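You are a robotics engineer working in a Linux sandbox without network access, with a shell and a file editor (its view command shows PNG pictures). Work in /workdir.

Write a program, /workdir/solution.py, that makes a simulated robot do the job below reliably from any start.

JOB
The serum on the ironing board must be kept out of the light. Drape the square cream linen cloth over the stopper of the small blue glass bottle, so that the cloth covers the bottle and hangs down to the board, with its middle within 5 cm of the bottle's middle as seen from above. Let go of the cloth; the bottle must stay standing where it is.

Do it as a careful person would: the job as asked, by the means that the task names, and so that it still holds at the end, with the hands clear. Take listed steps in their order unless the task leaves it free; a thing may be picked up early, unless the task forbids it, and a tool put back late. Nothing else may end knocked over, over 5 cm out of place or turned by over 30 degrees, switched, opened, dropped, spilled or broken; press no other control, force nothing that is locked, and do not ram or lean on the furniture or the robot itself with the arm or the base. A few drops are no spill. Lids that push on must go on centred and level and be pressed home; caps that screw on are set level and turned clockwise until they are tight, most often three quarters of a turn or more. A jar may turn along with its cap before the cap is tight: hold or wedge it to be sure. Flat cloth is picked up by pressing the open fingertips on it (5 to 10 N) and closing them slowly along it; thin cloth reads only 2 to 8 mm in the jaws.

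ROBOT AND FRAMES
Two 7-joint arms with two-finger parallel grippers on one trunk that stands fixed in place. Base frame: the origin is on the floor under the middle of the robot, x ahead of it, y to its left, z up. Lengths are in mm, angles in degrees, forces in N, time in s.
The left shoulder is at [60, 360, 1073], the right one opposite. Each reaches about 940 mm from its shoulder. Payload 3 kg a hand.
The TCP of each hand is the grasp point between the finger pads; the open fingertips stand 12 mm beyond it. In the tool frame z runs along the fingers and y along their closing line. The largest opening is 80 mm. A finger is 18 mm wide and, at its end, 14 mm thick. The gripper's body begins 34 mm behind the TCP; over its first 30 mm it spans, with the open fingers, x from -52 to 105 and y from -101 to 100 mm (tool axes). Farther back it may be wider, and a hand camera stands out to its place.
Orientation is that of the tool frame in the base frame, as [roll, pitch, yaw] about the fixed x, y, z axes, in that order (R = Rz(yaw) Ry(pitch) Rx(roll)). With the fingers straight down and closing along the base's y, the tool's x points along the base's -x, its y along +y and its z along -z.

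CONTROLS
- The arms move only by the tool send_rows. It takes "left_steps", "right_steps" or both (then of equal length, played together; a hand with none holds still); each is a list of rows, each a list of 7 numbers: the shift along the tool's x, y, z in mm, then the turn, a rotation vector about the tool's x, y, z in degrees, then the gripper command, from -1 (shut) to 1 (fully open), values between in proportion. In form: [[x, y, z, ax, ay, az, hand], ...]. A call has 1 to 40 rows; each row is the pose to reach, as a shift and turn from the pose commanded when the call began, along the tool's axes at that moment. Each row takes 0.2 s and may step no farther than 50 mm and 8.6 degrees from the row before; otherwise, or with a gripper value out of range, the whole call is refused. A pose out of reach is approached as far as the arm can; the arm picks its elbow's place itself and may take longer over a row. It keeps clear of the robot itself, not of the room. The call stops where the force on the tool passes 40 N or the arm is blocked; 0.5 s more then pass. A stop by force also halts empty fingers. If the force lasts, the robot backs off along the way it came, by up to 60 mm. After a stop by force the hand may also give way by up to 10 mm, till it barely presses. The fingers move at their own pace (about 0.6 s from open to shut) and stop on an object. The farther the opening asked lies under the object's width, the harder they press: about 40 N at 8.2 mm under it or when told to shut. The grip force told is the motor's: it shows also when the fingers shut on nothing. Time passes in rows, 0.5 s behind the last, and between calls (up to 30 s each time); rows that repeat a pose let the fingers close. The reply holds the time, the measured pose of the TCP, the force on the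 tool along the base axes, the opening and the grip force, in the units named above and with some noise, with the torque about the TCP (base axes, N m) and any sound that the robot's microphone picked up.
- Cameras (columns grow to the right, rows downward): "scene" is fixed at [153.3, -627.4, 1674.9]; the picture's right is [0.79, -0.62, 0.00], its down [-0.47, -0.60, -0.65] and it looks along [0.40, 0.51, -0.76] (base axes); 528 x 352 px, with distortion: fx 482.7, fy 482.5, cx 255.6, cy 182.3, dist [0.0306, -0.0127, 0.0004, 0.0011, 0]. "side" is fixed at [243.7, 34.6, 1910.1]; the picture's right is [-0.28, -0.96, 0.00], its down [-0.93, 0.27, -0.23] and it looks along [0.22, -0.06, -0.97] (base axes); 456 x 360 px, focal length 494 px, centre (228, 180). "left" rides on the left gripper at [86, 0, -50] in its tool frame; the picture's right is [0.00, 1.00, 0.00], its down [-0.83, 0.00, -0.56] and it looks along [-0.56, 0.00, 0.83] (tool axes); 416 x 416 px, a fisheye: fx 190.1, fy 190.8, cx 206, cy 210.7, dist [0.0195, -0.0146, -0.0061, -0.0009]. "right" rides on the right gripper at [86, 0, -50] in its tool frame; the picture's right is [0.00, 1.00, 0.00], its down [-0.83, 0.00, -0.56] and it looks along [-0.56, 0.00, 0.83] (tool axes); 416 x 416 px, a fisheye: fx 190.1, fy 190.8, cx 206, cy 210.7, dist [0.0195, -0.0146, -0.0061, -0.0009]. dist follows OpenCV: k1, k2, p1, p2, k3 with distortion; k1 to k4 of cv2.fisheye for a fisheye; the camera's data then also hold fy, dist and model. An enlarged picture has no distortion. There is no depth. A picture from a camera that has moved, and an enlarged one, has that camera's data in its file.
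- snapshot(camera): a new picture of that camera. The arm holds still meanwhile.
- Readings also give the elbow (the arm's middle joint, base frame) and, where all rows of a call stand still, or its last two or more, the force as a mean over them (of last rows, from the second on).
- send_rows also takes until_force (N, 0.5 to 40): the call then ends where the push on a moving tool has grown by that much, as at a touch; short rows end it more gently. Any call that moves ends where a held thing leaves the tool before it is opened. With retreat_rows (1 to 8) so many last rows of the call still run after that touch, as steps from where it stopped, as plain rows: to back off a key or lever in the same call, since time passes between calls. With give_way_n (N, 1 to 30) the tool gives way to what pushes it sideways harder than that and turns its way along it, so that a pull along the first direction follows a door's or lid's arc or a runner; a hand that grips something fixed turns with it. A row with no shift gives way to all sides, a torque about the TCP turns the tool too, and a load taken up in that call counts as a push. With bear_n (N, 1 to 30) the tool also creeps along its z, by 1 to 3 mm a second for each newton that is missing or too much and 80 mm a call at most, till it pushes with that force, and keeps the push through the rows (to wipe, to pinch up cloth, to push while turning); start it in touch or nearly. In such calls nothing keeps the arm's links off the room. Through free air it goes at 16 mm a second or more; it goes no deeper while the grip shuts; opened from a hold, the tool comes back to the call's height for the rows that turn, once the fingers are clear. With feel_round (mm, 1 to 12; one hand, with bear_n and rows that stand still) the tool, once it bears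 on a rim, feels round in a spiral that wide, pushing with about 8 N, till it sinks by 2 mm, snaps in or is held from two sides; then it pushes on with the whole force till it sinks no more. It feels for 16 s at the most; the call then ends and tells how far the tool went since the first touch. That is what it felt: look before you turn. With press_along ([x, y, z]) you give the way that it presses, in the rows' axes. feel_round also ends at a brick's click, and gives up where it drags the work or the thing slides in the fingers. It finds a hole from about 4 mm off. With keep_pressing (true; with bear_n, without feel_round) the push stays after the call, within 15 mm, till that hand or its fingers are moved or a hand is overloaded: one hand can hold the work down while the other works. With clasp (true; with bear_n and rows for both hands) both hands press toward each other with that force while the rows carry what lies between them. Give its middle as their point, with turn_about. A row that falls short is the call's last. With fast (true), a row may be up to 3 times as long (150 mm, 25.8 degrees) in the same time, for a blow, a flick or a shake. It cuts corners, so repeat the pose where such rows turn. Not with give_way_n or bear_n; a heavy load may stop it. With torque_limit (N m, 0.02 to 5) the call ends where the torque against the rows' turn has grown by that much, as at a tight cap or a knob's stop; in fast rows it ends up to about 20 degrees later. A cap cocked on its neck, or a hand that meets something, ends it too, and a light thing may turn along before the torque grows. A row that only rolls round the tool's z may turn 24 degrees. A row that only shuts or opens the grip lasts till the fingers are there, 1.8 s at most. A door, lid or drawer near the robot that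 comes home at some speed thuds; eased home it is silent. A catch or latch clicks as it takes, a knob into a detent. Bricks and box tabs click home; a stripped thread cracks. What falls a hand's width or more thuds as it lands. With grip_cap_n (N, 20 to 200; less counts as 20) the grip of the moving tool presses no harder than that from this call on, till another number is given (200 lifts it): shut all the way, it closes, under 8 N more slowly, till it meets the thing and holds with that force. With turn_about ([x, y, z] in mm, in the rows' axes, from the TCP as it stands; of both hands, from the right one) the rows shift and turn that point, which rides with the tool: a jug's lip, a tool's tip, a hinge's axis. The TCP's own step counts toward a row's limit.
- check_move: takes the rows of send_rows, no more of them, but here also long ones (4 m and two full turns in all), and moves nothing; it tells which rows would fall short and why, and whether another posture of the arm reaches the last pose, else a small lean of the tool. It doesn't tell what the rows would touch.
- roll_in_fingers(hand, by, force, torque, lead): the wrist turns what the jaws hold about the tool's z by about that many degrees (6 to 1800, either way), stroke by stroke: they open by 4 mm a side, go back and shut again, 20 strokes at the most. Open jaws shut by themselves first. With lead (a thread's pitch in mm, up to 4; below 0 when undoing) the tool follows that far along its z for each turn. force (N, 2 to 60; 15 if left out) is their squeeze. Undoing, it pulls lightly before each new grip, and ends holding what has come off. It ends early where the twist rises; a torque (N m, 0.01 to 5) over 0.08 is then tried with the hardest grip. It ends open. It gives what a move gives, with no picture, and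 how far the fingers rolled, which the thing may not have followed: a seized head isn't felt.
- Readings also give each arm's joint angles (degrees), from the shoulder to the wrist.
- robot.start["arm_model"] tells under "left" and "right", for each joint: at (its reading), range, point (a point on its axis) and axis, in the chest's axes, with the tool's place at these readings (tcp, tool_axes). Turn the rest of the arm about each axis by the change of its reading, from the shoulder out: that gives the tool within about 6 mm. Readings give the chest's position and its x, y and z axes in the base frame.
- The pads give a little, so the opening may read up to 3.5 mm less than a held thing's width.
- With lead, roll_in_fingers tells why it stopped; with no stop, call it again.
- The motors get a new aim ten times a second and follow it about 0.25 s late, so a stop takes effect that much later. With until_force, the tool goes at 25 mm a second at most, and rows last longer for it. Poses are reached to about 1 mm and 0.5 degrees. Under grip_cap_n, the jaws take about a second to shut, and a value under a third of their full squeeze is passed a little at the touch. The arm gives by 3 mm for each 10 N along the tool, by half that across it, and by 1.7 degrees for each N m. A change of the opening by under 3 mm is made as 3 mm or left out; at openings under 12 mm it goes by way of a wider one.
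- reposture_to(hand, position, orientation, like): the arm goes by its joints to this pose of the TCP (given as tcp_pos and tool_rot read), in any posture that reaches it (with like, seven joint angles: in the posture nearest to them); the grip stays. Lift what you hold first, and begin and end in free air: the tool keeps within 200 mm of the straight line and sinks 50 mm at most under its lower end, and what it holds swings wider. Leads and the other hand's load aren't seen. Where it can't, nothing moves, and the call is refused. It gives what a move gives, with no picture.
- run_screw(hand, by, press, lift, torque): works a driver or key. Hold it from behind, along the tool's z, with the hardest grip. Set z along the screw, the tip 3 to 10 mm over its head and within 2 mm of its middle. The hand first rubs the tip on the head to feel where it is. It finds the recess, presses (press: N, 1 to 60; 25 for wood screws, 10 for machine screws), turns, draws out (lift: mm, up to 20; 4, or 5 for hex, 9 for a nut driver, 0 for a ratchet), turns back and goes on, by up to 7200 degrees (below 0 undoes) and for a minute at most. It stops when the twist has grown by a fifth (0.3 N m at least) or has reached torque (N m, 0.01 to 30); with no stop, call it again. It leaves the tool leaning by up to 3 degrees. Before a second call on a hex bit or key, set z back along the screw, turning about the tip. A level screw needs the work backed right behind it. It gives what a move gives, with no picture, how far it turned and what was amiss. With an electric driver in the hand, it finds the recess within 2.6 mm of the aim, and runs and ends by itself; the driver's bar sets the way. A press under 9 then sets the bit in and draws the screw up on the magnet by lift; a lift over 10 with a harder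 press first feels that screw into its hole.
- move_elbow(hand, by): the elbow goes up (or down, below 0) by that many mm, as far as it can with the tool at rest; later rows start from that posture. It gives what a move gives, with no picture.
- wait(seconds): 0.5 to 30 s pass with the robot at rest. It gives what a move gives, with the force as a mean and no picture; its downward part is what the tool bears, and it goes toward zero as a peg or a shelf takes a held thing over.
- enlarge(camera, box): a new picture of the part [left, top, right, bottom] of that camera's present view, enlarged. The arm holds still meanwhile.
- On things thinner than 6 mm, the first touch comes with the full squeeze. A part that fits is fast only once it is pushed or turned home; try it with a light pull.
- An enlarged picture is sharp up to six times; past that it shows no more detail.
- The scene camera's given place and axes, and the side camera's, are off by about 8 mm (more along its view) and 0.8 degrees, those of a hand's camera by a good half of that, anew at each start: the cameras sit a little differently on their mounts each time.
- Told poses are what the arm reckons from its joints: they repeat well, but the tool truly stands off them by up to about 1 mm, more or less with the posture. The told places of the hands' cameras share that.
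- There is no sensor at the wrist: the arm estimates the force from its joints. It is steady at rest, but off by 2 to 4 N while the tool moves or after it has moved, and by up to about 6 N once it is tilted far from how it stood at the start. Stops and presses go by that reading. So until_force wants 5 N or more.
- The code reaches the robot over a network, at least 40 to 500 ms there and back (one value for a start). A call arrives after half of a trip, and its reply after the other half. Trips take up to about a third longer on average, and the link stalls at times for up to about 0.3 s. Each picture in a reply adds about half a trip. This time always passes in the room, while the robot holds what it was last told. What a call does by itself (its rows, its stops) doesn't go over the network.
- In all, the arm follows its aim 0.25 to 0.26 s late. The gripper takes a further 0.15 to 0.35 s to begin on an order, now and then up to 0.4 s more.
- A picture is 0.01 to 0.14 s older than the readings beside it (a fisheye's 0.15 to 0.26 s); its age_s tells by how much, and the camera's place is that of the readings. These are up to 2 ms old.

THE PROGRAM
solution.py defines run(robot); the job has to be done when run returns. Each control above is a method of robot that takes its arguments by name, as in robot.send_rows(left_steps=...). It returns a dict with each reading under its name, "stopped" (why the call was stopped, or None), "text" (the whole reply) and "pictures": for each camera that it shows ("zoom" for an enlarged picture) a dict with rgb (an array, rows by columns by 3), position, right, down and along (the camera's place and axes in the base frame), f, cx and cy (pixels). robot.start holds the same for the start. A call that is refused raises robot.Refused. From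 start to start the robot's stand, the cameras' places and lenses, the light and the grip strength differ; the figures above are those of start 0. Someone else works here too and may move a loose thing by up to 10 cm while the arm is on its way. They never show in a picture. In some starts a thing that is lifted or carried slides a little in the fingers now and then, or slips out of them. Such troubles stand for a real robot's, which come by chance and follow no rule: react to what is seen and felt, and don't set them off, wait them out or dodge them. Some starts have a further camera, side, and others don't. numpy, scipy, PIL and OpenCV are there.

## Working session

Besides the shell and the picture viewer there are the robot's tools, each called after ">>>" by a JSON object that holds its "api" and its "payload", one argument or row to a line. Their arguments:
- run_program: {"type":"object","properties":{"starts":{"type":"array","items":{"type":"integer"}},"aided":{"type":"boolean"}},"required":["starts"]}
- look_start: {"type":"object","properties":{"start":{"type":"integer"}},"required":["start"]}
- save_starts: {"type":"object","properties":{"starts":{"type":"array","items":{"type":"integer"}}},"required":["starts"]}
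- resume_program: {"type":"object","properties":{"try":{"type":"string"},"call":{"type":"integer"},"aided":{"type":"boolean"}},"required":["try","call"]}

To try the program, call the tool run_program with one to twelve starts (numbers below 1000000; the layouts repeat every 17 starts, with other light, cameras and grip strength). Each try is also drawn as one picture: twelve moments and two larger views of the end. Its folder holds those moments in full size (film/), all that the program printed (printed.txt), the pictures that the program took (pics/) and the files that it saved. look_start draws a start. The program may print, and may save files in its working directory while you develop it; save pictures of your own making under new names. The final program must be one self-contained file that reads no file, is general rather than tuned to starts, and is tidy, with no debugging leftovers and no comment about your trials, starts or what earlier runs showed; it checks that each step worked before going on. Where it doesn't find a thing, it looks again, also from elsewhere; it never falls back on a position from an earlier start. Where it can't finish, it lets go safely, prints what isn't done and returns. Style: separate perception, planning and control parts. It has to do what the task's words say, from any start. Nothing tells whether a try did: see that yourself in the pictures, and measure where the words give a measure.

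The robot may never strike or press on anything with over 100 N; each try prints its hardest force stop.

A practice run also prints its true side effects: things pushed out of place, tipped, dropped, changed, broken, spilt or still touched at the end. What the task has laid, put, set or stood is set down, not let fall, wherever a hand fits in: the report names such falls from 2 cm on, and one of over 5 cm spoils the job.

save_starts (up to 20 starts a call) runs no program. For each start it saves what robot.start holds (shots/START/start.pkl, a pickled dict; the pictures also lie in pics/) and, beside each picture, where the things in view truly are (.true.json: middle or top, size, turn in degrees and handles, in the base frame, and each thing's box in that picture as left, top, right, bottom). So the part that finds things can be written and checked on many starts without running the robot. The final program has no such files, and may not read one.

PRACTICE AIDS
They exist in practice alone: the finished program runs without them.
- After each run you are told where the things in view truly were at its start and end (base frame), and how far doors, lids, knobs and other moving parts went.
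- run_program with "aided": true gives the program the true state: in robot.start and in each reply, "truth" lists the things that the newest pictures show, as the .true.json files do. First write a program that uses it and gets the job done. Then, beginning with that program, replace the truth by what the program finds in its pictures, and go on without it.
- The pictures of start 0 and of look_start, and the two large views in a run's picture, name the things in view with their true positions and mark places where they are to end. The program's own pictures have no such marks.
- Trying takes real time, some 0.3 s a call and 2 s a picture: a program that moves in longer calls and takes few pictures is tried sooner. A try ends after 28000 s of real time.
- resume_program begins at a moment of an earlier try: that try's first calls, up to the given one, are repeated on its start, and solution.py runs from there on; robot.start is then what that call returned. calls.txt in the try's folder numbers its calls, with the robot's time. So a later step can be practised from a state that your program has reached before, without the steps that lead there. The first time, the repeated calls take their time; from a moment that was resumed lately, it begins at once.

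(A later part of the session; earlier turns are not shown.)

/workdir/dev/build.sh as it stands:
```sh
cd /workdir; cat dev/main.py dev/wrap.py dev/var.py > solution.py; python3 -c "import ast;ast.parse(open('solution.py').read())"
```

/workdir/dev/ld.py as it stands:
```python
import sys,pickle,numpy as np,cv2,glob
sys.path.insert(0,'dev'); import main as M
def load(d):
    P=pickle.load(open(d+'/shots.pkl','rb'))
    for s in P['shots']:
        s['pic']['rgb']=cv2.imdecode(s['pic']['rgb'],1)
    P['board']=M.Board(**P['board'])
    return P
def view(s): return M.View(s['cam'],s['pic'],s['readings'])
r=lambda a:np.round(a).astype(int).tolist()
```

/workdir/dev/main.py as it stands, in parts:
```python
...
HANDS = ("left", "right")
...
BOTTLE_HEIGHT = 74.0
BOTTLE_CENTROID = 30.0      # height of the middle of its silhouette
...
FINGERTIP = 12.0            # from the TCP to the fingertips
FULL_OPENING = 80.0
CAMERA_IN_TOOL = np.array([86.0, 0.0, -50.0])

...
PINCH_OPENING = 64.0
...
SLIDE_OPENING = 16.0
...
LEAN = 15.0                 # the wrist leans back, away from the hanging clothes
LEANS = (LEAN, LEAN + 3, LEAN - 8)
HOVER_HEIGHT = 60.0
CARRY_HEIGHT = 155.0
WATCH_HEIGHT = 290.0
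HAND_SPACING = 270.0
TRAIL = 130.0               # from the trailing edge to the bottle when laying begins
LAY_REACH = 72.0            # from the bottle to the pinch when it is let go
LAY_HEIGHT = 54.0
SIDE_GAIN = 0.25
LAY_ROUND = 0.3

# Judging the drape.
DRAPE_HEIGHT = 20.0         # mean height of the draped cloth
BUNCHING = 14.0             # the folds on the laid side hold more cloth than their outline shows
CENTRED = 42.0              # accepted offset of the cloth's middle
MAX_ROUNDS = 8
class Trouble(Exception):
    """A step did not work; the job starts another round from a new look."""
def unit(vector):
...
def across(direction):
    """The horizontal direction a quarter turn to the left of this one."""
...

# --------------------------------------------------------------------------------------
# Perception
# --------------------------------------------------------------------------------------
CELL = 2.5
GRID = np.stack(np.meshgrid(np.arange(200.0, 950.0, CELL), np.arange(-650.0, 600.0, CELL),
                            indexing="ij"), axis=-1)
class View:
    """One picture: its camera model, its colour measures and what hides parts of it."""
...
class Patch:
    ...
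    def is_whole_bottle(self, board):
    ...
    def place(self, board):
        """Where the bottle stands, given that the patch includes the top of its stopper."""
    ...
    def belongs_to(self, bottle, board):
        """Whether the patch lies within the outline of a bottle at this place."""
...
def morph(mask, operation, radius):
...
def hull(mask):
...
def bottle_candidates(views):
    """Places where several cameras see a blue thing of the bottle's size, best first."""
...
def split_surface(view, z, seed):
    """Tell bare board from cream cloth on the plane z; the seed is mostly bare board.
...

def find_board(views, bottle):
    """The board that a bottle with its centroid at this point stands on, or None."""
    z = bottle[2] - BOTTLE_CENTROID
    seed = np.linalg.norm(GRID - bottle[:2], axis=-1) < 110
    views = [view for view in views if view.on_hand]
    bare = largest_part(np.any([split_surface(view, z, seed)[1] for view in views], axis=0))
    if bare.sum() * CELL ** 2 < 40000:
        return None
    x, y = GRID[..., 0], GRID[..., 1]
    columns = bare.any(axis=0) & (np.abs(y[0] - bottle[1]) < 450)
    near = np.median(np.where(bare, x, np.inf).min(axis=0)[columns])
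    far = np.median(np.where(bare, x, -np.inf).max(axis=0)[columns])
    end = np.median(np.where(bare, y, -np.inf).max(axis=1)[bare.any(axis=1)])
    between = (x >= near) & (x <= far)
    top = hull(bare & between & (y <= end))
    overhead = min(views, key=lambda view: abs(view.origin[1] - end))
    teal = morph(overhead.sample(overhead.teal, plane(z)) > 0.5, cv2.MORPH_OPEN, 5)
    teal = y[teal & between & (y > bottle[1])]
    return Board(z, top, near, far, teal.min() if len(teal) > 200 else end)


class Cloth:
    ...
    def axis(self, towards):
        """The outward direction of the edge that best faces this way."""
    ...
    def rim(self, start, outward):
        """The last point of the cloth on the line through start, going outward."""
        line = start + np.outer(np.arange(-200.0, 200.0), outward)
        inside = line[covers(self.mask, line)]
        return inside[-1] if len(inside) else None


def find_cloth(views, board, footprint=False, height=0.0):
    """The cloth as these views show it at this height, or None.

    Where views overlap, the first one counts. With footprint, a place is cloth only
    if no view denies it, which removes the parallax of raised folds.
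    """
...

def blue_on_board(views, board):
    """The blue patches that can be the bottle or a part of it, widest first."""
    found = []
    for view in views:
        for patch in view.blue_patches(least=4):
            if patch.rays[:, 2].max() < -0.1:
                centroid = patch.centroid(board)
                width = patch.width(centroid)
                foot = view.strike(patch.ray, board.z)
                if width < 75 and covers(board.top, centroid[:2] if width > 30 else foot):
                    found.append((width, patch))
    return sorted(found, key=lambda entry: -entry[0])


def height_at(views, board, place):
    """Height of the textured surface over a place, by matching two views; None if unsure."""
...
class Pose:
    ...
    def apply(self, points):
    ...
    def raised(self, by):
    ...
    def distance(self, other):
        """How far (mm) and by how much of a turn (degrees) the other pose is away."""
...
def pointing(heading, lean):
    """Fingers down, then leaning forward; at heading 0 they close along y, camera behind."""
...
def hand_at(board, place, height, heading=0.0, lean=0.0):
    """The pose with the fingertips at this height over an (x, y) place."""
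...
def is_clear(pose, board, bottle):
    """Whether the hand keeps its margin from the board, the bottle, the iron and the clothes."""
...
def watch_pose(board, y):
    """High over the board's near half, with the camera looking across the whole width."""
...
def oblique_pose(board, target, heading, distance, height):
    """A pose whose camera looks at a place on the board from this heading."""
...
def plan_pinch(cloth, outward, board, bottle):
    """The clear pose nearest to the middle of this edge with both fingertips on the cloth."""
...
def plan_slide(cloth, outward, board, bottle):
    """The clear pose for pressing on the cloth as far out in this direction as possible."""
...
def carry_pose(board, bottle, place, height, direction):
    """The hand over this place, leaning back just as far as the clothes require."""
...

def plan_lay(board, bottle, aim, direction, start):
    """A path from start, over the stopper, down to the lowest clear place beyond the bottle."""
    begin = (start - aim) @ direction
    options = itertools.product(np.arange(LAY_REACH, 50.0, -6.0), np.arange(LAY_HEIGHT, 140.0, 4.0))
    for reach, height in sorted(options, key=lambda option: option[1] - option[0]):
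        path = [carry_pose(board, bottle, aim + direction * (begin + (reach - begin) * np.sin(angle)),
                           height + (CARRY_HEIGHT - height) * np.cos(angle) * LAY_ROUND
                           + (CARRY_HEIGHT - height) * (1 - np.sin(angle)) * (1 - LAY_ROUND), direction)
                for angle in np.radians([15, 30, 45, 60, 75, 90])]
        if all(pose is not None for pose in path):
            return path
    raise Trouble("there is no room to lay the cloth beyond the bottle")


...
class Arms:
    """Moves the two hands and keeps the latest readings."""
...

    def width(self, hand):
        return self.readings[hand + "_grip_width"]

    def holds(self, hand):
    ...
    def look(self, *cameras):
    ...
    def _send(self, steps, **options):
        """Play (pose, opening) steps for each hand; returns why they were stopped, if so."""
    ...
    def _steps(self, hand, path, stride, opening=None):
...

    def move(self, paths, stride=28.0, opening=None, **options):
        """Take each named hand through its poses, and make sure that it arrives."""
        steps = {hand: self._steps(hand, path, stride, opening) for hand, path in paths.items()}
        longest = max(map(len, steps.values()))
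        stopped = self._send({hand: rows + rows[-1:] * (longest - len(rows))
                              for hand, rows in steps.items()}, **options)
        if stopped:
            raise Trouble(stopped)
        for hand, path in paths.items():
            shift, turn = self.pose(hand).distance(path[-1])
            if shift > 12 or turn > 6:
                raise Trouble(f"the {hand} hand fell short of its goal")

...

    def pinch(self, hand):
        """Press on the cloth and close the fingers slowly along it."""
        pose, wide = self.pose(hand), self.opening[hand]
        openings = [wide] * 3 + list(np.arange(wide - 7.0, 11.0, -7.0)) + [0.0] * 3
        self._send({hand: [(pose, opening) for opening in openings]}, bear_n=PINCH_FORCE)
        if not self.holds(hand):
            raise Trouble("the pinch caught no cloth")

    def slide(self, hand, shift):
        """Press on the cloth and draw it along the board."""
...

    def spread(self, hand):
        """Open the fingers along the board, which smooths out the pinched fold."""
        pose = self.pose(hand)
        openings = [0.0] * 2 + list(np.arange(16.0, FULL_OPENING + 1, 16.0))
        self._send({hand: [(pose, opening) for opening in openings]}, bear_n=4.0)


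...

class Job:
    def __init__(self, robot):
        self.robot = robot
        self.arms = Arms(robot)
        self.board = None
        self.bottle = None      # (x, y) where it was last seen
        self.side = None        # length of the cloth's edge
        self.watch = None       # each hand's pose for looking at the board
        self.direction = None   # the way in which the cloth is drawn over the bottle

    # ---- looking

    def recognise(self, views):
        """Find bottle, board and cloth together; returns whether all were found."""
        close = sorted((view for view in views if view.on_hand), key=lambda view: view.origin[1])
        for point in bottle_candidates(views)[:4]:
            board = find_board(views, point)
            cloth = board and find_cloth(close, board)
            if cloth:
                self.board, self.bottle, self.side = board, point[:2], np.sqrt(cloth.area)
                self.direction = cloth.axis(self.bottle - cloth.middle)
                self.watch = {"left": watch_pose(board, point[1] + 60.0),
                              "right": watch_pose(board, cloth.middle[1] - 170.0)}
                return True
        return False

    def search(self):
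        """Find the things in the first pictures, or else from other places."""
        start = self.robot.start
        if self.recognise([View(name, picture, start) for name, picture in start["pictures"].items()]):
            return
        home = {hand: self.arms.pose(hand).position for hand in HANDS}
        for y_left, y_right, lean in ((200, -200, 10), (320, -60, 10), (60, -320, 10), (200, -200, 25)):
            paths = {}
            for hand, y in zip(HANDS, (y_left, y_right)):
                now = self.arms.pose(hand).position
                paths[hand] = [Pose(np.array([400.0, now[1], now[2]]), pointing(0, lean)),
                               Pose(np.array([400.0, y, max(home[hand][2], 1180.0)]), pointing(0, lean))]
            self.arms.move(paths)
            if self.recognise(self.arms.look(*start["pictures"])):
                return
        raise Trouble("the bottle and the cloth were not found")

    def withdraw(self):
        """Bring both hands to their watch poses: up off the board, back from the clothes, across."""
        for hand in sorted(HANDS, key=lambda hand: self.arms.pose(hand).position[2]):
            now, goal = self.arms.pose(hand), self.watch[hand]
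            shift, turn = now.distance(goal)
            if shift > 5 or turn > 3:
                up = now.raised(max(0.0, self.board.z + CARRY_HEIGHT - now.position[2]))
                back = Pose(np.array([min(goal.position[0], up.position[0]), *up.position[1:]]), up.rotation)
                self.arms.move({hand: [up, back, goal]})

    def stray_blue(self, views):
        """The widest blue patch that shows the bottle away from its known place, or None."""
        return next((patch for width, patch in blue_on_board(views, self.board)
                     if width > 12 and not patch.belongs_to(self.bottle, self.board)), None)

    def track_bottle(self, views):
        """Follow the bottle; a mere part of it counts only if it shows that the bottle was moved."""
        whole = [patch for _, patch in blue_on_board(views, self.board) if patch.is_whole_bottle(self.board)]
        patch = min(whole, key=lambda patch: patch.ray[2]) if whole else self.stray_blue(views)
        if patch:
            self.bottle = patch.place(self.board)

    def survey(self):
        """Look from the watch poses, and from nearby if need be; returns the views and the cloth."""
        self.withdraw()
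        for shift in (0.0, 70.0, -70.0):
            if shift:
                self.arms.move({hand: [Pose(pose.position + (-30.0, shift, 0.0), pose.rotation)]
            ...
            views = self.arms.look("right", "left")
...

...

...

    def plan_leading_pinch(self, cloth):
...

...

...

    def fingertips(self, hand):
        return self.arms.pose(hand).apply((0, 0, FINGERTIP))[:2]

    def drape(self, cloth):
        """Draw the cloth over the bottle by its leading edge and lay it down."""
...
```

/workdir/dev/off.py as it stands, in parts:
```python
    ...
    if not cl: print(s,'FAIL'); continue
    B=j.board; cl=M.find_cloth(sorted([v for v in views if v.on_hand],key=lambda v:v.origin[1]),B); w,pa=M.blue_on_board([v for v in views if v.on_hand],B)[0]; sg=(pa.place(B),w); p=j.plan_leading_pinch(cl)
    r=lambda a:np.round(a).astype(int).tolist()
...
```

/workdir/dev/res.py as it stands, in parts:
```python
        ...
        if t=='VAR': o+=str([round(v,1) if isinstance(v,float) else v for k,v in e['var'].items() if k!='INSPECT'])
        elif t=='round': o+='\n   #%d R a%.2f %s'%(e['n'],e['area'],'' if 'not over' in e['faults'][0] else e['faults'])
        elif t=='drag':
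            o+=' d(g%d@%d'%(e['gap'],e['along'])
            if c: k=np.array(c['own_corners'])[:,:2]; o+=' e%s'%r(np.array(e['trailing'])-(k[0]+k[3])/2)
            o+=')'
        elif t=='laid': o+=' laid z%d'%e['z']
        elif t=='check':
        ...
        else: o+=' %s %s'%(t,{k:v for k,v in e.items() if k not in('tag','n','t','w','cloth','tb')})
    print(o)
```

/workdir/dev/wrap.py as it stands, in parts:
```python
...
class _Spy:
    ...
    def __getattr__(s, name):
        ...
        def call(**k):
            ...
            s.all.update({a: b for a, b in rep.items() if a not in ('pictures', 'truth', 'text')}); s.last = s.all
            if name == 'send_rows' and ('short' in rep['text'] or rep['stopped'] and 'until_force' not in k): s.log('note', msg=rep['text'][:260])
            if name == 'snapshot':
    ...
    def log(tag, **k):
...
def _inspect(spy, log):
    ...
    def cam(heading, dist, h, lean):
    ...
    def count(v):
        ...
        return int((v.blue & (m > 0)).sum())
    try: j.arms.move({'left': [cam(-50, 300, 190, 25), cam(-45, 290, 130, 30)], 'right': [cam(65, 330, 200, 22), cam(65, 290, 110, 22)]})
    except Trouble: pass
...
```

View /tmp/a.png

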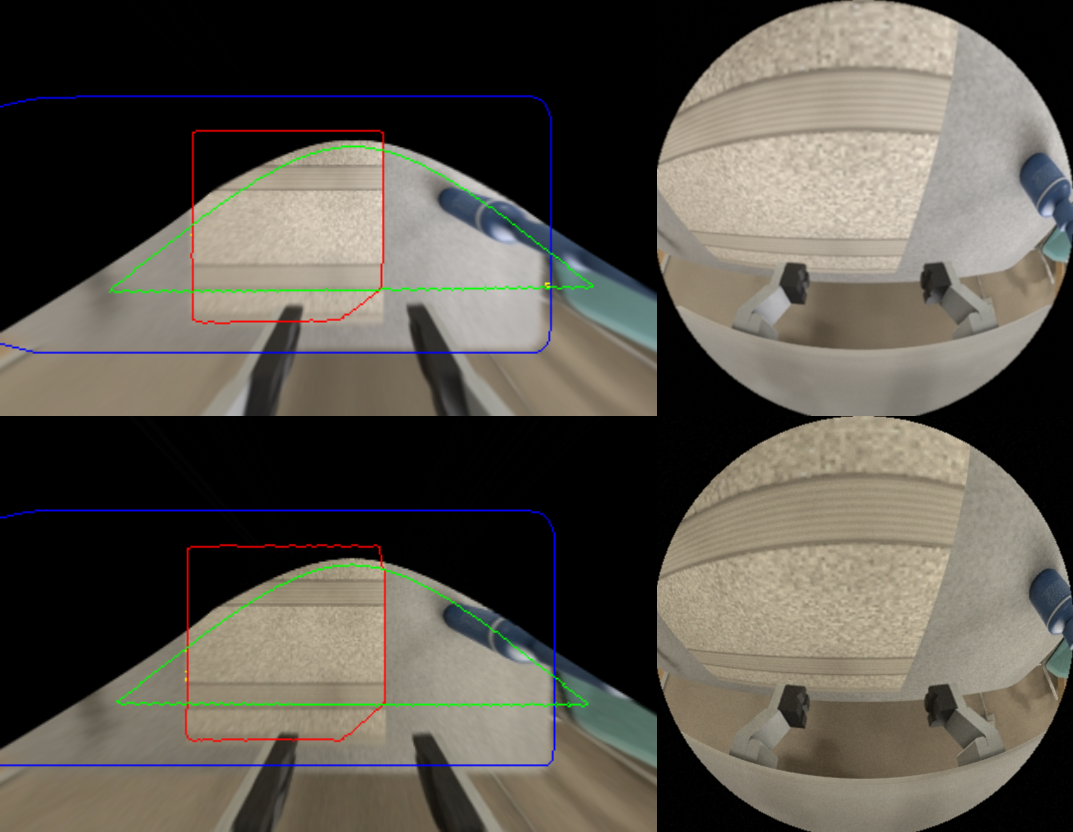

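```bash
cd /workdir; python3 - <<'E'
s=open('dev/main.py').read()
def rep(a,b):
    global s
    assert s.count(a)==1,(s.count(a),a); s=s.replace(a,b)
def between(a,b,new):
    global s
    i=s.index(a); j=s.index(b,i); s=s[:i]+new+s[j:]

rep("SIDE_GAIN = 0.25\nLAY_ROUND = 0.3\n","SIDE_GAIN = 0.2             # aim this share of the cloth's sideways offset to the other side\n")
rep("HOVER_HEIGHT = 60.0\n","HOVER_HEIGHT = 70.0\n")
rep('''def find_board(views, bottle):
    """The board that a bottle with its centroid at this point stands on, or None."""
    z = bottle[2] - BOTTLE_CENTROID
    seed = np.linalg.norm(GRID - bottle[:2], axis=-1) < 110
''','''def find_board(views, bottle, z):
    """The board on which the bottle stands at this (x, y) place and level, or None."""
    seed = np.linalg.norm(GRID - bottle, axis=-1) < 110
''')
rep('''        return inside[-1] if len(inside) else None
''','''        return inside[-1] if len(inside) else None

    def reach(self, start, outward):
        """How far the cloth extends from start in this direction, in a band around that line."""
        rims = [self.rim(start + aside * across(outward), outward) for aside in range(-60, 61, 15)]
        reaches = [(rim - start) @ outward for rim in rims if rim is not None]
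        return np.median(reaches) if reaches else None
''')
rep("np.arange(-200.0, 200.0), outward)","np.arange(-200.0, 500.0), outward)")
rep('''def blue_on_board(''','''def cloth_has_moved(views, board, cloth):
    """Whether bare board shows where the cloth was."""
    inside, well_within = morph(board.top, cv2.MORPH_ERODE, 7.5), morph(cloth.mask, cv2.MORPH_ERODE, 15)
    bare = np.any([split_surface(view, board.z, inside & ~cloth.mask)[1] for view in views], axis=0)
    return (bare & well_within).sum() * CELL ** 2 > 1000


def blue_on_board(''')

between("def plan_lay(","# --------------------------------------------------------------------------------------\n# Control",'''def plan_course(bottle, middle, forward):
    """The line along which to draw a cloth with this middle: (a point at the bottle, direction)."""
    sideways = across(forward)
    aim = bottle - SIDE_GAIN * sideways * ((middle - bottle) @ sideways)
    return aim, unit(aim - middle)


def plan_lay(board, bottle, aim, direction, start):
    """A straight path from start, over the stopper, down to the lowest clear place beyond it."""
    begin = (start - aim) @ direction
    options = itertools.product(np.arange(LAY_REACH, 50.0, -6.0), np.arange(LAY_HEIGHT, 140.0, 4.0))
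    for reach, height in sorted(options, key=lambda option: option[1] - option[0]):
        path = [carry_pose(board, bottle, aim + direction * along, up, direction)
                for along, up in np.linspace((begin, CARRY_HEIGHT), (reach, height), 6)[1:]]
        if all(pose is not None for pose in path):
            return path
    raise Trouble("there is no room to lay the cloth beyond the bottle")


def lowest_clear(pose, board, bottle):
    """The pose straight below this one where the hand comes nearest to the board."""
    while pose.position[2] > board.z + FINGERTIP + 15 and is_clear(pose.raised(-5.0), board, bottle):
        pose = pose.raised(-5.0)
    return pose


''')

between("    def move(self, paths","    def pinch(self",'''    def move(self, paths, stride=28.0, opening=None, tolerance=12.0, **options):
        """Take each named hand through its poses, and make sure that it arrives."""
        steps = {hand: self._steps(hand, path, stride, opening) for hand, path in paths.items()}
        longest = max(map(len, steps.values()))
        stopped = self._send({hand: rows + rows[-1:] * (longest - len(rows))
                              for hand, rows in steps.items()}, **options)
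        if stopped:
            raise Trouble(stopped)
        for hand, path in paths.items():
            shift, turn = self.pose(hand).distance(path[-1])
            if max(shift, 2 * turn) > tolerance:
                raise Trouble(f"the {hand} hand fell short of its goal")

    def grip(self, hand, opening):
        self._send({hand: [(self.pose(hand), opening)] * 2})

    def touch(self, hand, pose, doubt):
        """Lower the fingertips onto a surface within doubt of this pose; returns its z.

        The force reading is noisy, so a contact counts once it repeats at the same level.
        """
        self.move({hand: [pose.raised(doubt)]}, stride=14.0)
        felt = np.inf
        for _ in range(6):
            if not self._send({hand: self._steps(hand, [pose.raised(-doubt)], 4.0)}, until_force=6.0):
                break
            tips = self.pose(hand).apply([(side * FINGER_WIDTH / 2, 0, FINGERTIP) for side in (-1, 1)])
            felt, before = tips[:, 2].min(), felt
            if abs(felt - before) < 2.5:
                return felt
        raise Trouble("the board was not felt where it was seen")

''')
rep("FULL_OPENING = 80.0\n","FINGER_WIDTH = 18.0\nFULL_OPENING = 80.0\n")
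between("    def spread(self","# --------------------------------------------------------------------------------------\n# The job","\n")

i=s.index("class Job:")
s=s[:i]+'''class Job:
    def __init__(self, robot):
        self.robot = robot
        self.arms = Arms(robot)
        self.board = None
        self.bottle = None      # (x, y) where it was last seen
        self.side = None        # length of the cloth's edge
        self.forward = None     # the direction of the cloth's side edges, towards the bottle
        self.watch = None       # each hand's pose for looking at the board

    # ---- looking

    def recognise(self, views, z=None):
        """Find bottle, board and cloth together; returns the cloth, or None."""
        close = sorted((view for view in views if view.on_hand), key=lambda view: view.origin[1])
        for point in bottle_candidates(views)[:4]:
            board = find_board(views, point[:2], point[2] - BOTTLE_CENTROID if z is None else z)
            cloth = board and find_cloth(close, board)
            if cloth:
                self.board, self.bottle, self.side = board, point[:2], np.sqrt(cloth.area)
                self.forward = cloth.axis(self.bottle - cloth.middle)
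                self.watch = {"left": watch_pose(board, point[1] + 60.0),
                              "right": watch_pose(board, cloth.middle[1] - 170.0)}
                return cloth
        return None

    def search(self):
        """Find the things in the first pictures, or else from other places; returns the cloth."""
        start = self.robot.start
        cloth = self.recognise([View(name, picture, start) for name, picture in start["pictures"].items()])
        for y_left, y_right, lean in ((200, -200, 10), (320, -60, 10), (60, -320, 10), (200, -200, 25)):
            if cloth:
                break
            paths = {}
            for hand, y in zip(HANDS, (y_left, y_right)):
                now = self.arms.pose(hand).position
                paths[hand] = [Pose(np.array([400.0, now[1], now[2]]), pointing(0, lean)),
                               Pose(np.array([400.0, y, max(now[2], 1180.0)]), pointing(0, lean))]
            self.arms.move(paths, tolerance=LOOSE)
            cloth = self.recognise(self.arms.look(*start["pictures"]))
        if not cloth:
            raise Trouble("the bottle and the cloth were not found")
        return cloth

    def measure_board(self, cloth):
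        """The cameras give the board's level only roughly: feel it, then look again."""
        self.withdraw()
        cloth = self.recognise(self.arms.look("right", "left")) or cloth
        pose = hand_at(self.board, (self.board.middle - 60.0, cloth.middle[1]), 0.0, 0.0, LEAN)
        self.approach("right", pose, FULL_OPENING)
        self.board.z = z = self.arms.touch("right", pose, doubt=50.0)
        self.withdraw()
        self.recognise(self.arms.look("right", "left"), z)

    def stray_blue(self, views):
        """The widest blue patch that shows the bottle away from its known place, or None."""
        return next((patch for width, patch in blue_on_board(views, self.board)
                     if width > 12 and not patch.belongs_to(self.bottle, self.board)), None)

    def track_bottle(self, views):
        """Follow the bottle; a mere part of it counts only if it shows that the bottle was moved."""
        whole = [patch for _, patch in blue_on_board(views, self.board) if patch.is_whole_bottle(self.board)]
        patch = min(whole, key=lambda patch: patch.ray[2]) if whole else self.stray_blue(views)
        if patch:
            self.bottle = patch.place(self.board)

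    def survey(self):
        """Look from the watch poses, and from nearby if need be; returns the views and the cloth."""
        self.withdraw()
        for shift in (0.0, 70.0, -70.0):
            if shift:
                self.arms.move({hand: [Pose(pose.position + (-30.0, shift, 0.0), pose.rotation)]
                                for hand, pose in self.watch.items()}, tolerance=LOOSE)
            views = self.arms.look("right", "left")
            self.track_bottle(views)
            cloth = find_cloth(views, self.board, footprint=True)
            if cloth:
                return views, cloth
        raise Trouble("the cloth is not on the board")

    def faults(self, views, cloth):
        """What is wrong with the drape, as a list of phrases."""
        if np.linalg.norm(cloth.middle - self.bottle) > 2 * CENTRED:
            return ["the cloth is not over the bottle"]
        outline = find_cloth(views, self.board, footprint=True, height=DRAPE_HEIGHT) or cloth
        middle = GRID[hull(outline.mask)].mean(axis=0) + BUNCHING * self.forward
        offset = np.linalg.norm(middle - self.bottle)
        left = self.watch["left"]
        for pose in (Pose(left.position - (0.0, 50.0, 0.0), left.rotation),
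                     oblique_pose(self.board, self.bottle, -60.0, 250.0, 250.0)):
            self.arms.move({"left": [pose]}, tolerance=LOOSE)
            views = views + self.arms.look("left")
        self.withdraw()
        peak = height_at(views[1:3], self.board, self.bottle)
        sight = [width for width, _ in blue_on_board(views, self.board)]
        DEBUG('check', peak=peak, sight=sight, middle=middle - self.bottle, area=outline.area)
        faults = []
        if sight:
            faults.append("a part of the bottle is uncovered")
        if offset > CENTRED:
            faults.append(f"the cloth's middle is {offset:.0f} mm from the bottle's")
        if peak is not None and peak < BOTTLE_HEIGHT - 30:
            faults.append("the cloth does not rest on the stopper")
        return faults

    # ---- moving

    def withdraw(self):
        """Bring the hands to their watch poses: up off the board, back from the clothes, across."""
        for hand in sorted(HANDS, key=lambda hand: self.arms.pose(hand).position[2]):
            now, goal = self.arms.pose(hand), self.watch[hand]
            shift, turn = now.distance(goal)
            if shift > 15 or turn > 3:
                up = now.raised(max(0.0, self.board.z + CARRY_HEIGHT - now.position[2]))
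                back = Pose(np.array([min(goal.position[0], up.position[0]), *up.position[1:]]), up.rotation)
                self.arms.move({hand: [up, back, goal]}, tolerance=LOOSE)

    def approach(self, hand, pose, opening):
        """Bring a hand in under the clothes to hover over this pose, with the other out of its way."""
        other, outward = ("right", -1.0) if hand == "left" else ("left", 1.0)
        if outward * (self.arms.pose(other).position[1] - pose.position[1]) < HAND_SPACING - 20:
            self.arms.move({other: [watch_pose(self.board, pose.position[1] + outward * HAND_SPACING)]},
                           tolerance=LOOSE)
        above = pose.raised(CARRY_HEIGHT - 25.0)
        x = min(self.arms.pose(hand).position[0], above.position[0])
        before = Pose(np.array([x, *above.position[1:]]), pose.rotation)
        self.arms.move({hand: [before, pose.raised(HOVER_HEIGHT + 25.0), pose.raised(HOVER_HEIGHT)]},
                       opening=opening)

    def press_on(self, hand, pose, opening, cloth):
        """Set the fingertips on the cloth, checking from just above that nothing has moved."""
        self.approach(hand, pose, opening)
        views = self.arms.look(*HANDS)
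        DEBUG('hover', closer=pose.position)
        if self.stray_blue(views) or cloth_has_moved(views, self.board, cloth):
            raise Trouble("the cloth or the bottle has moved")
        self.arms.touch(hand, pose, doubt=20.0)

    def carry(self, path, **options):
        self.arms.move({"left": path}, **options)
        if not self.arms.holds("left"):
            raise Trouble("the cloth slipped out of the fingers")

    def let_go(self):
        """Lower the cloth if it is held, and open the fingers."""
        try:
            if self.arms.holds("left"):
                low = lowest_clear(self.arms.pose("left"), self.board, self.bottle)
                self.arms.move({"left": [low]}, stride=10.0, until_force=8.0)
        except Trouble as trouble:
            print(f"Letting go here: {trouble}.")
        self.arms.grip("left", RELEASE_OPENING)

    # ---- the steps

    def drape(self, cloth, pinch):
        """Draw the cloth over the bottle by its leading edge and lay it down."""
        self.press_on("left", pinch, PINCH_OPENING, cloth)
        self.arms.pinch("left")
        aim, direction = plan_course(self.bottle, cloth.middle, self.forward)
        along = min((self.arms.fingertips("left") - aim) @ direction, -120.0)
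        for _ in range(6):
            pose = carry_pose(self.board, self.bottle, aim + direction * along, CARRY_HEIGHT, direction)
            if pose is None:
                raise Trouble("there is no room to carry the cloth")
            self.carry([pose], stride=13.0)
            views = self.arms.look("right", "left")
            stray = self.stray_blue(views[1:])
            if stray:
                self.bottle = stray.place(self.board)
                aim, direction = plan_course(self.bottle, cloth.middle, self.forward)
            hanging = find_cloth(views[:1], self.board)
            trail = hanging and hanging.reach(aim, -direction)
            if trail is None:
                raise Trouble("the cloth's trailing edge was not seen")
            gap = trail - TRAIL
            along = (self.arms.fingertips("left") - aim) @ direction
            DEBUG('drag', trailing=aim - trail * direction, bottle=self.bottle, gap=gap, along=along)
            if gap < 8 or along > 0:
                break
            along = min(along + (gap if gap < 80 else gap - 50), 5.0)
        path = plan_lay(self.board, self.bottle, aim, direction, self.arms.fingertips("left"))
        self.carry(path[:2], stride=10.0)
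        self.carry(path[2:], stride=10.0, until_force=9.0)
        DEBUG('laid', z=self.arms.pose("left").position[2] - self.board.z)
        self.arms.grip("left", RELEASE_OPENING)

    def draw_back(self, cloth):
        """Slide the cloth off the bottle by its trailing edge, which also pulls its folds out."""
        pose = plan_slide(cloth, -self.forward, self.board, self.bottle)
        if pose is None:
            raise Trouble("there is no room to draw the cloth back")
        self.press_on("right", pose, SLIDE_OPENING, cloth)
        goal = self.bottle - self.forward * (self.side + 80.0)
        goal[0] = self.board.middle - 15.0
        self.arms.slide("right", goal - self.arms.fingertips("right"))

    def work(self):
        """Returns what is left undone: nothing if the job is done."""
        self.measure_board(self.search())
        faults = ["the cloth is not over the bottle"]
        drawn_back = False
        for rounds_left in range(MAX_ROUNDS, -1, -1):
            try:
                views, cloth = self.survey()
                faults = self.faults(views, cloth)
                if not faults or not rounds_left:
                    break
                flat = cloth.area > 0.8 * self.side ** 2
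                DEBUG('round', area=cloth.area / self.side ** 2, faults=faults, side=self.side, z=self.board.z)
                if flat:
                    self.forward = cloth.axis(self.bottle - cloth.middle)
                pinch = (flat or drawn_back) and plan_pinch(cloth, self.forward, self.board, self.bottle)
                drawn_back = not pinch
                if pinch:
                    self.drape(cloth, pinch)
                else:
                    self.draw_back(cloth)
            except Trouble as trouble:
                print(f"Trying again: {trouble}.")
                self.let_go()
        return faults


def DEBUG(*a, **k): pass


def run(robot):
    job = Job(robot)
    try:
        faults = job.work()
    except (Trouble, robot.Refused) as trouble:
        faults = [str(trouble)]
    print("Not done: " + "; ".join(faults) + "." if faults else "Done: the cloth covers the bottle.")
'''
rep("HAND_SPACING = 270.0\n","HAND_SPACING = 270.0\nLOOSE = 60.0                # a pose for looking may be missed by this much\nRELEASE_OPENING = 30.0\n")
rep('''    def width(self, hand):''','''    def fingertips(self, hand):
        return self.pose(hand).apply((0, 0, FINGERTIP))[:2]

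    def width(self, hand):''')
open('dev/main.py','w').write(s)
s=open('dev/off.py').read()
rep("p=j.plan_leading_pinch(cl)","p=M.plan_pinch(cl,j.forward,B,j.bottle)")
open('dev/off.py','w').write(s)
s=open('dev/wrap.py').read()
rep("s.log('note', msg=rep['text'][:260])","s.log('note', msg=str(rep['stopped']) + ' | '.join(l for l in rep['text'].split('\\n') if 'short' in l)[:200])")
rep("'left': [cam(-50, 300, 190, 25), cam(-45, 290, 130, 30)]","'left': [cam(-50, 260, 190, 20), cam(-45, 250, 130, 22)]")
open('dev/wrap.py','w').write(s)
E
cat > /tmp/t2.py <<'E'
import sys; sys.path.insert(0,'dev')
from ld import *
import json
for d in sorted(glob.glob('runs/009_*'))+sorted(glob.glob('runs/008_*')):
    P=load(d); B=P['board']; L=[json.loads(l) for l in open(d+'/log.txt')]
    D=[e for e in L if e['tag']=='drag']; C=[e for e in L if e['tag']=='check']
    if not C: continue
    e=D[-1]; s=[s for s in P['shots'] if s['n']==e['n']-1][0]; c=M.find_cloth([view(s)],B); T=np.array(e['tb'][:2])
    dr=M.unit(np.array([-48,238.]))
    n=[x for x in L if x['tag']=='round'][0]['n']; S=[s for s in P['shots'] if n-2<s['n']][:4]; V=[view(s) for s in S]
    c0=M.find_cloth(V[:2],B,footprint=True)
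    print(d[5:8],d[-3:],'old',r(L[0]['var']['TRAIL']+e['gap']),'new',r(c.reach(T,-dr)),'along',r(e['along']),'round %.1f'%L[0]['var']['LAY_ROUND'],'end',r(np.array(C[0]['cloth']['centre'][:2])-T),'moved',M.cloth_has_moved(V[2:],B,c0))
E
python3 /tmp/t2.py
```

```text
009 121 old 129 new 160 along -41 round 0.2 end [-4, 3] moved False
009 122 old 193 new 86 along 35 round 0.4 end [5, 19] moved False
009 124 old 140 new 135 along -46 round 0.0 end [-10, 6] moved False
009 125 old 123 new 138 along -29 round 0.1 end [4, 6] moved False
009 126 old 129 new 160 along -43 round 0.1 end [3, 8] moved False
009 127 old 119 new 140 along -18 round 0.1 end [-2, 10] moved False
009 129 old 133 new 163 along -43 round 0.0 end [1, 4] moved False
009 130 old 127 new 145 along -46 round 0.4 end [-6, 16] moved False
009 131 old 132 new 138 along -21 round 0.4 end [-7, 7] moved False
009 132 old 138 new 165 along -57 round 0.2 end [-7, 9] moved False
008 107 old 137 new 121 along -49 round 0.4 end [23, 51] moved False
008 108 old 138 new 164 along -54 round 0.8 end [13, 15] moved False
008 109 old 107 new 118 along -19 round 0.8 end [24, 34] moved False
008 110 old 111 new 148 along -22 round 0.6 end [7, 12] moved False
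008 111 old 132 new 168 along -41 round 0.3 end [11, 5] moved False
008 112 old 126 new 133 along -38 round 0.4 end [9, 5] moved False
008 113 old 116 new 126 along -22 round 0.7 end [19, 25] moved False
008 114 old 126 new 164 along -39 round 0.5 end [15, 6] moved False
008 115 old 133 new 176 along -68 round 0.4 end [15, 14] moved False
008 116 old 137 new 131 along -53 round 0.4 end [39, 55] moved False
008 117 old 123 new 144 along -35 round 0.7 end [3, 28] moved False
008 118 old 133 new 166 along -32 round 0.4 end [1, 9] moved False
```

```bash
cd /workdir; python3 - <<'E'
s=open('dev/main.py').read()
def rep(a,b):
    global s
    assert s.count(a)==1,(s.count(a),a); s=s.replace(a,b)
def between(a,b,new):
    global s
    i=s.index(a); j=s.index(b,i); s=s[:i]+new+s[j:]
rep("TRAIL = 130.0 ","TRAIL = 150.0 ")
rep("LAY_REACH = 72.0 ","SPAN = 90.0                 # from the trailing edge to the pinch, at least, in a full-length hold\nLAY_REACH = 72.0 ")
between("def plan_lay(","def lowest_clear",'''def plan_lay(board, bottle, aim, direction, begin, span):
    """A straight path from begin, over the stopper, down to the lowest clear place beyond it.

    The less cloth spans from the trailing edge to the pinch, the sooner the path ends.
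    """
    farthest = max(LAY_REACH - 0.8 * max(SPAN - span, 0.0), 10.0)
    options = [(reach, height) for reach in farthest - np.arange(0.0, 25.0, 6.0)
               for height in np.arange(LAY_HEIGHT if reach > 58 else BOTTLE_HEIGHT + 15, 140.0, 4.0)]
    for reach, height in sorted(options, key=lambda option: option[1] - option[0]):
        path = [carry_pose(board, bottle, aim + direction * along, up, direction)
                for along, up in np.linspace((begin, CARRY_HEIGHT), (reach, height), 6)[1:]]
        if all(pose is not None for pose in path):
            return path
    raise Trouble("there is no room to lay the cloth beyond the bottle")


''')
rep('aim, direction, self.arms.fingertips("left"))','aim, direction, begin, begin + trail)')
rep('''            along = (self.arms.fingertips("left") - aim) @ direction
            DEBUG('drag', trailing=aim - trail * direction, bottle=self.bottle, gap=gap, along=along)
            if gap < 8 or along > 0:
                break
            along = min(along + (gap if gap < 80 else gap - 50), 5.0)
''','''            begin = (self.arms.fingertips("left") - aim) @ direction
            DEBUG('drag', span=begin + trail, bottle=self.bottle, gap=gap, along=begin)
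            if gap < 8 or begin > 0:
                break
            along = min(begin + (gap if gap < 80 else gap - 50), 5.0)
''')
open('dev/main.py','w').write(s)
s=open('dev/res.py').read()
between("            o+=' d(g%d@%d'","        elif t=='laid'","            o+=' d(%d s%d)'%(e['along'],e['span']); be=r(np.array(e['bottle'])-B)\n")
rep("o+=' laid z%d'%e['z']","o+=' be%s laid z%d'%(be,e['z'])")
rep("'\\n   #%d R a%.2f %s'%(e['n'],e['area'],","'\\n   #%d R z%d a%.2f %s'%(e['n'],e['z']-879,e['area'],")
rep("    print(o)","    print(o.replace(', ',','))")
open('dev/res.py','w').write(s)
E
cat > dev/var.py <<'E'
def _variant(rng, spy):
    return dict(INSPECT=True, TRAIL=float(rng.uniform(135, 165)), LAY_REACH=float(rng.uniform(68, 80)), SIDE_GAIN=float(rng.uniform(0.0, 0.5)))
E
sh dev/build.sh; python3 dev/off.py | head -3
```

```text
0 z 2 b [3, 1] [-5, -1] 41 c [1, 6] side 280 edges [-188, 190] iron 160 pinch [-1, 102] 0.7s
1 z -9 b [3, -3] [1, -8] 40 c [6, -3] side 282 edges [-188, 188] iron 158 pinch [5, 96] 0.6s
2 z -5 b [1, 0] [-5, -6] 40 c [7, -1] side 287 edges [-192, 195] iron 165 pinch [5, 99] 0.6s
```

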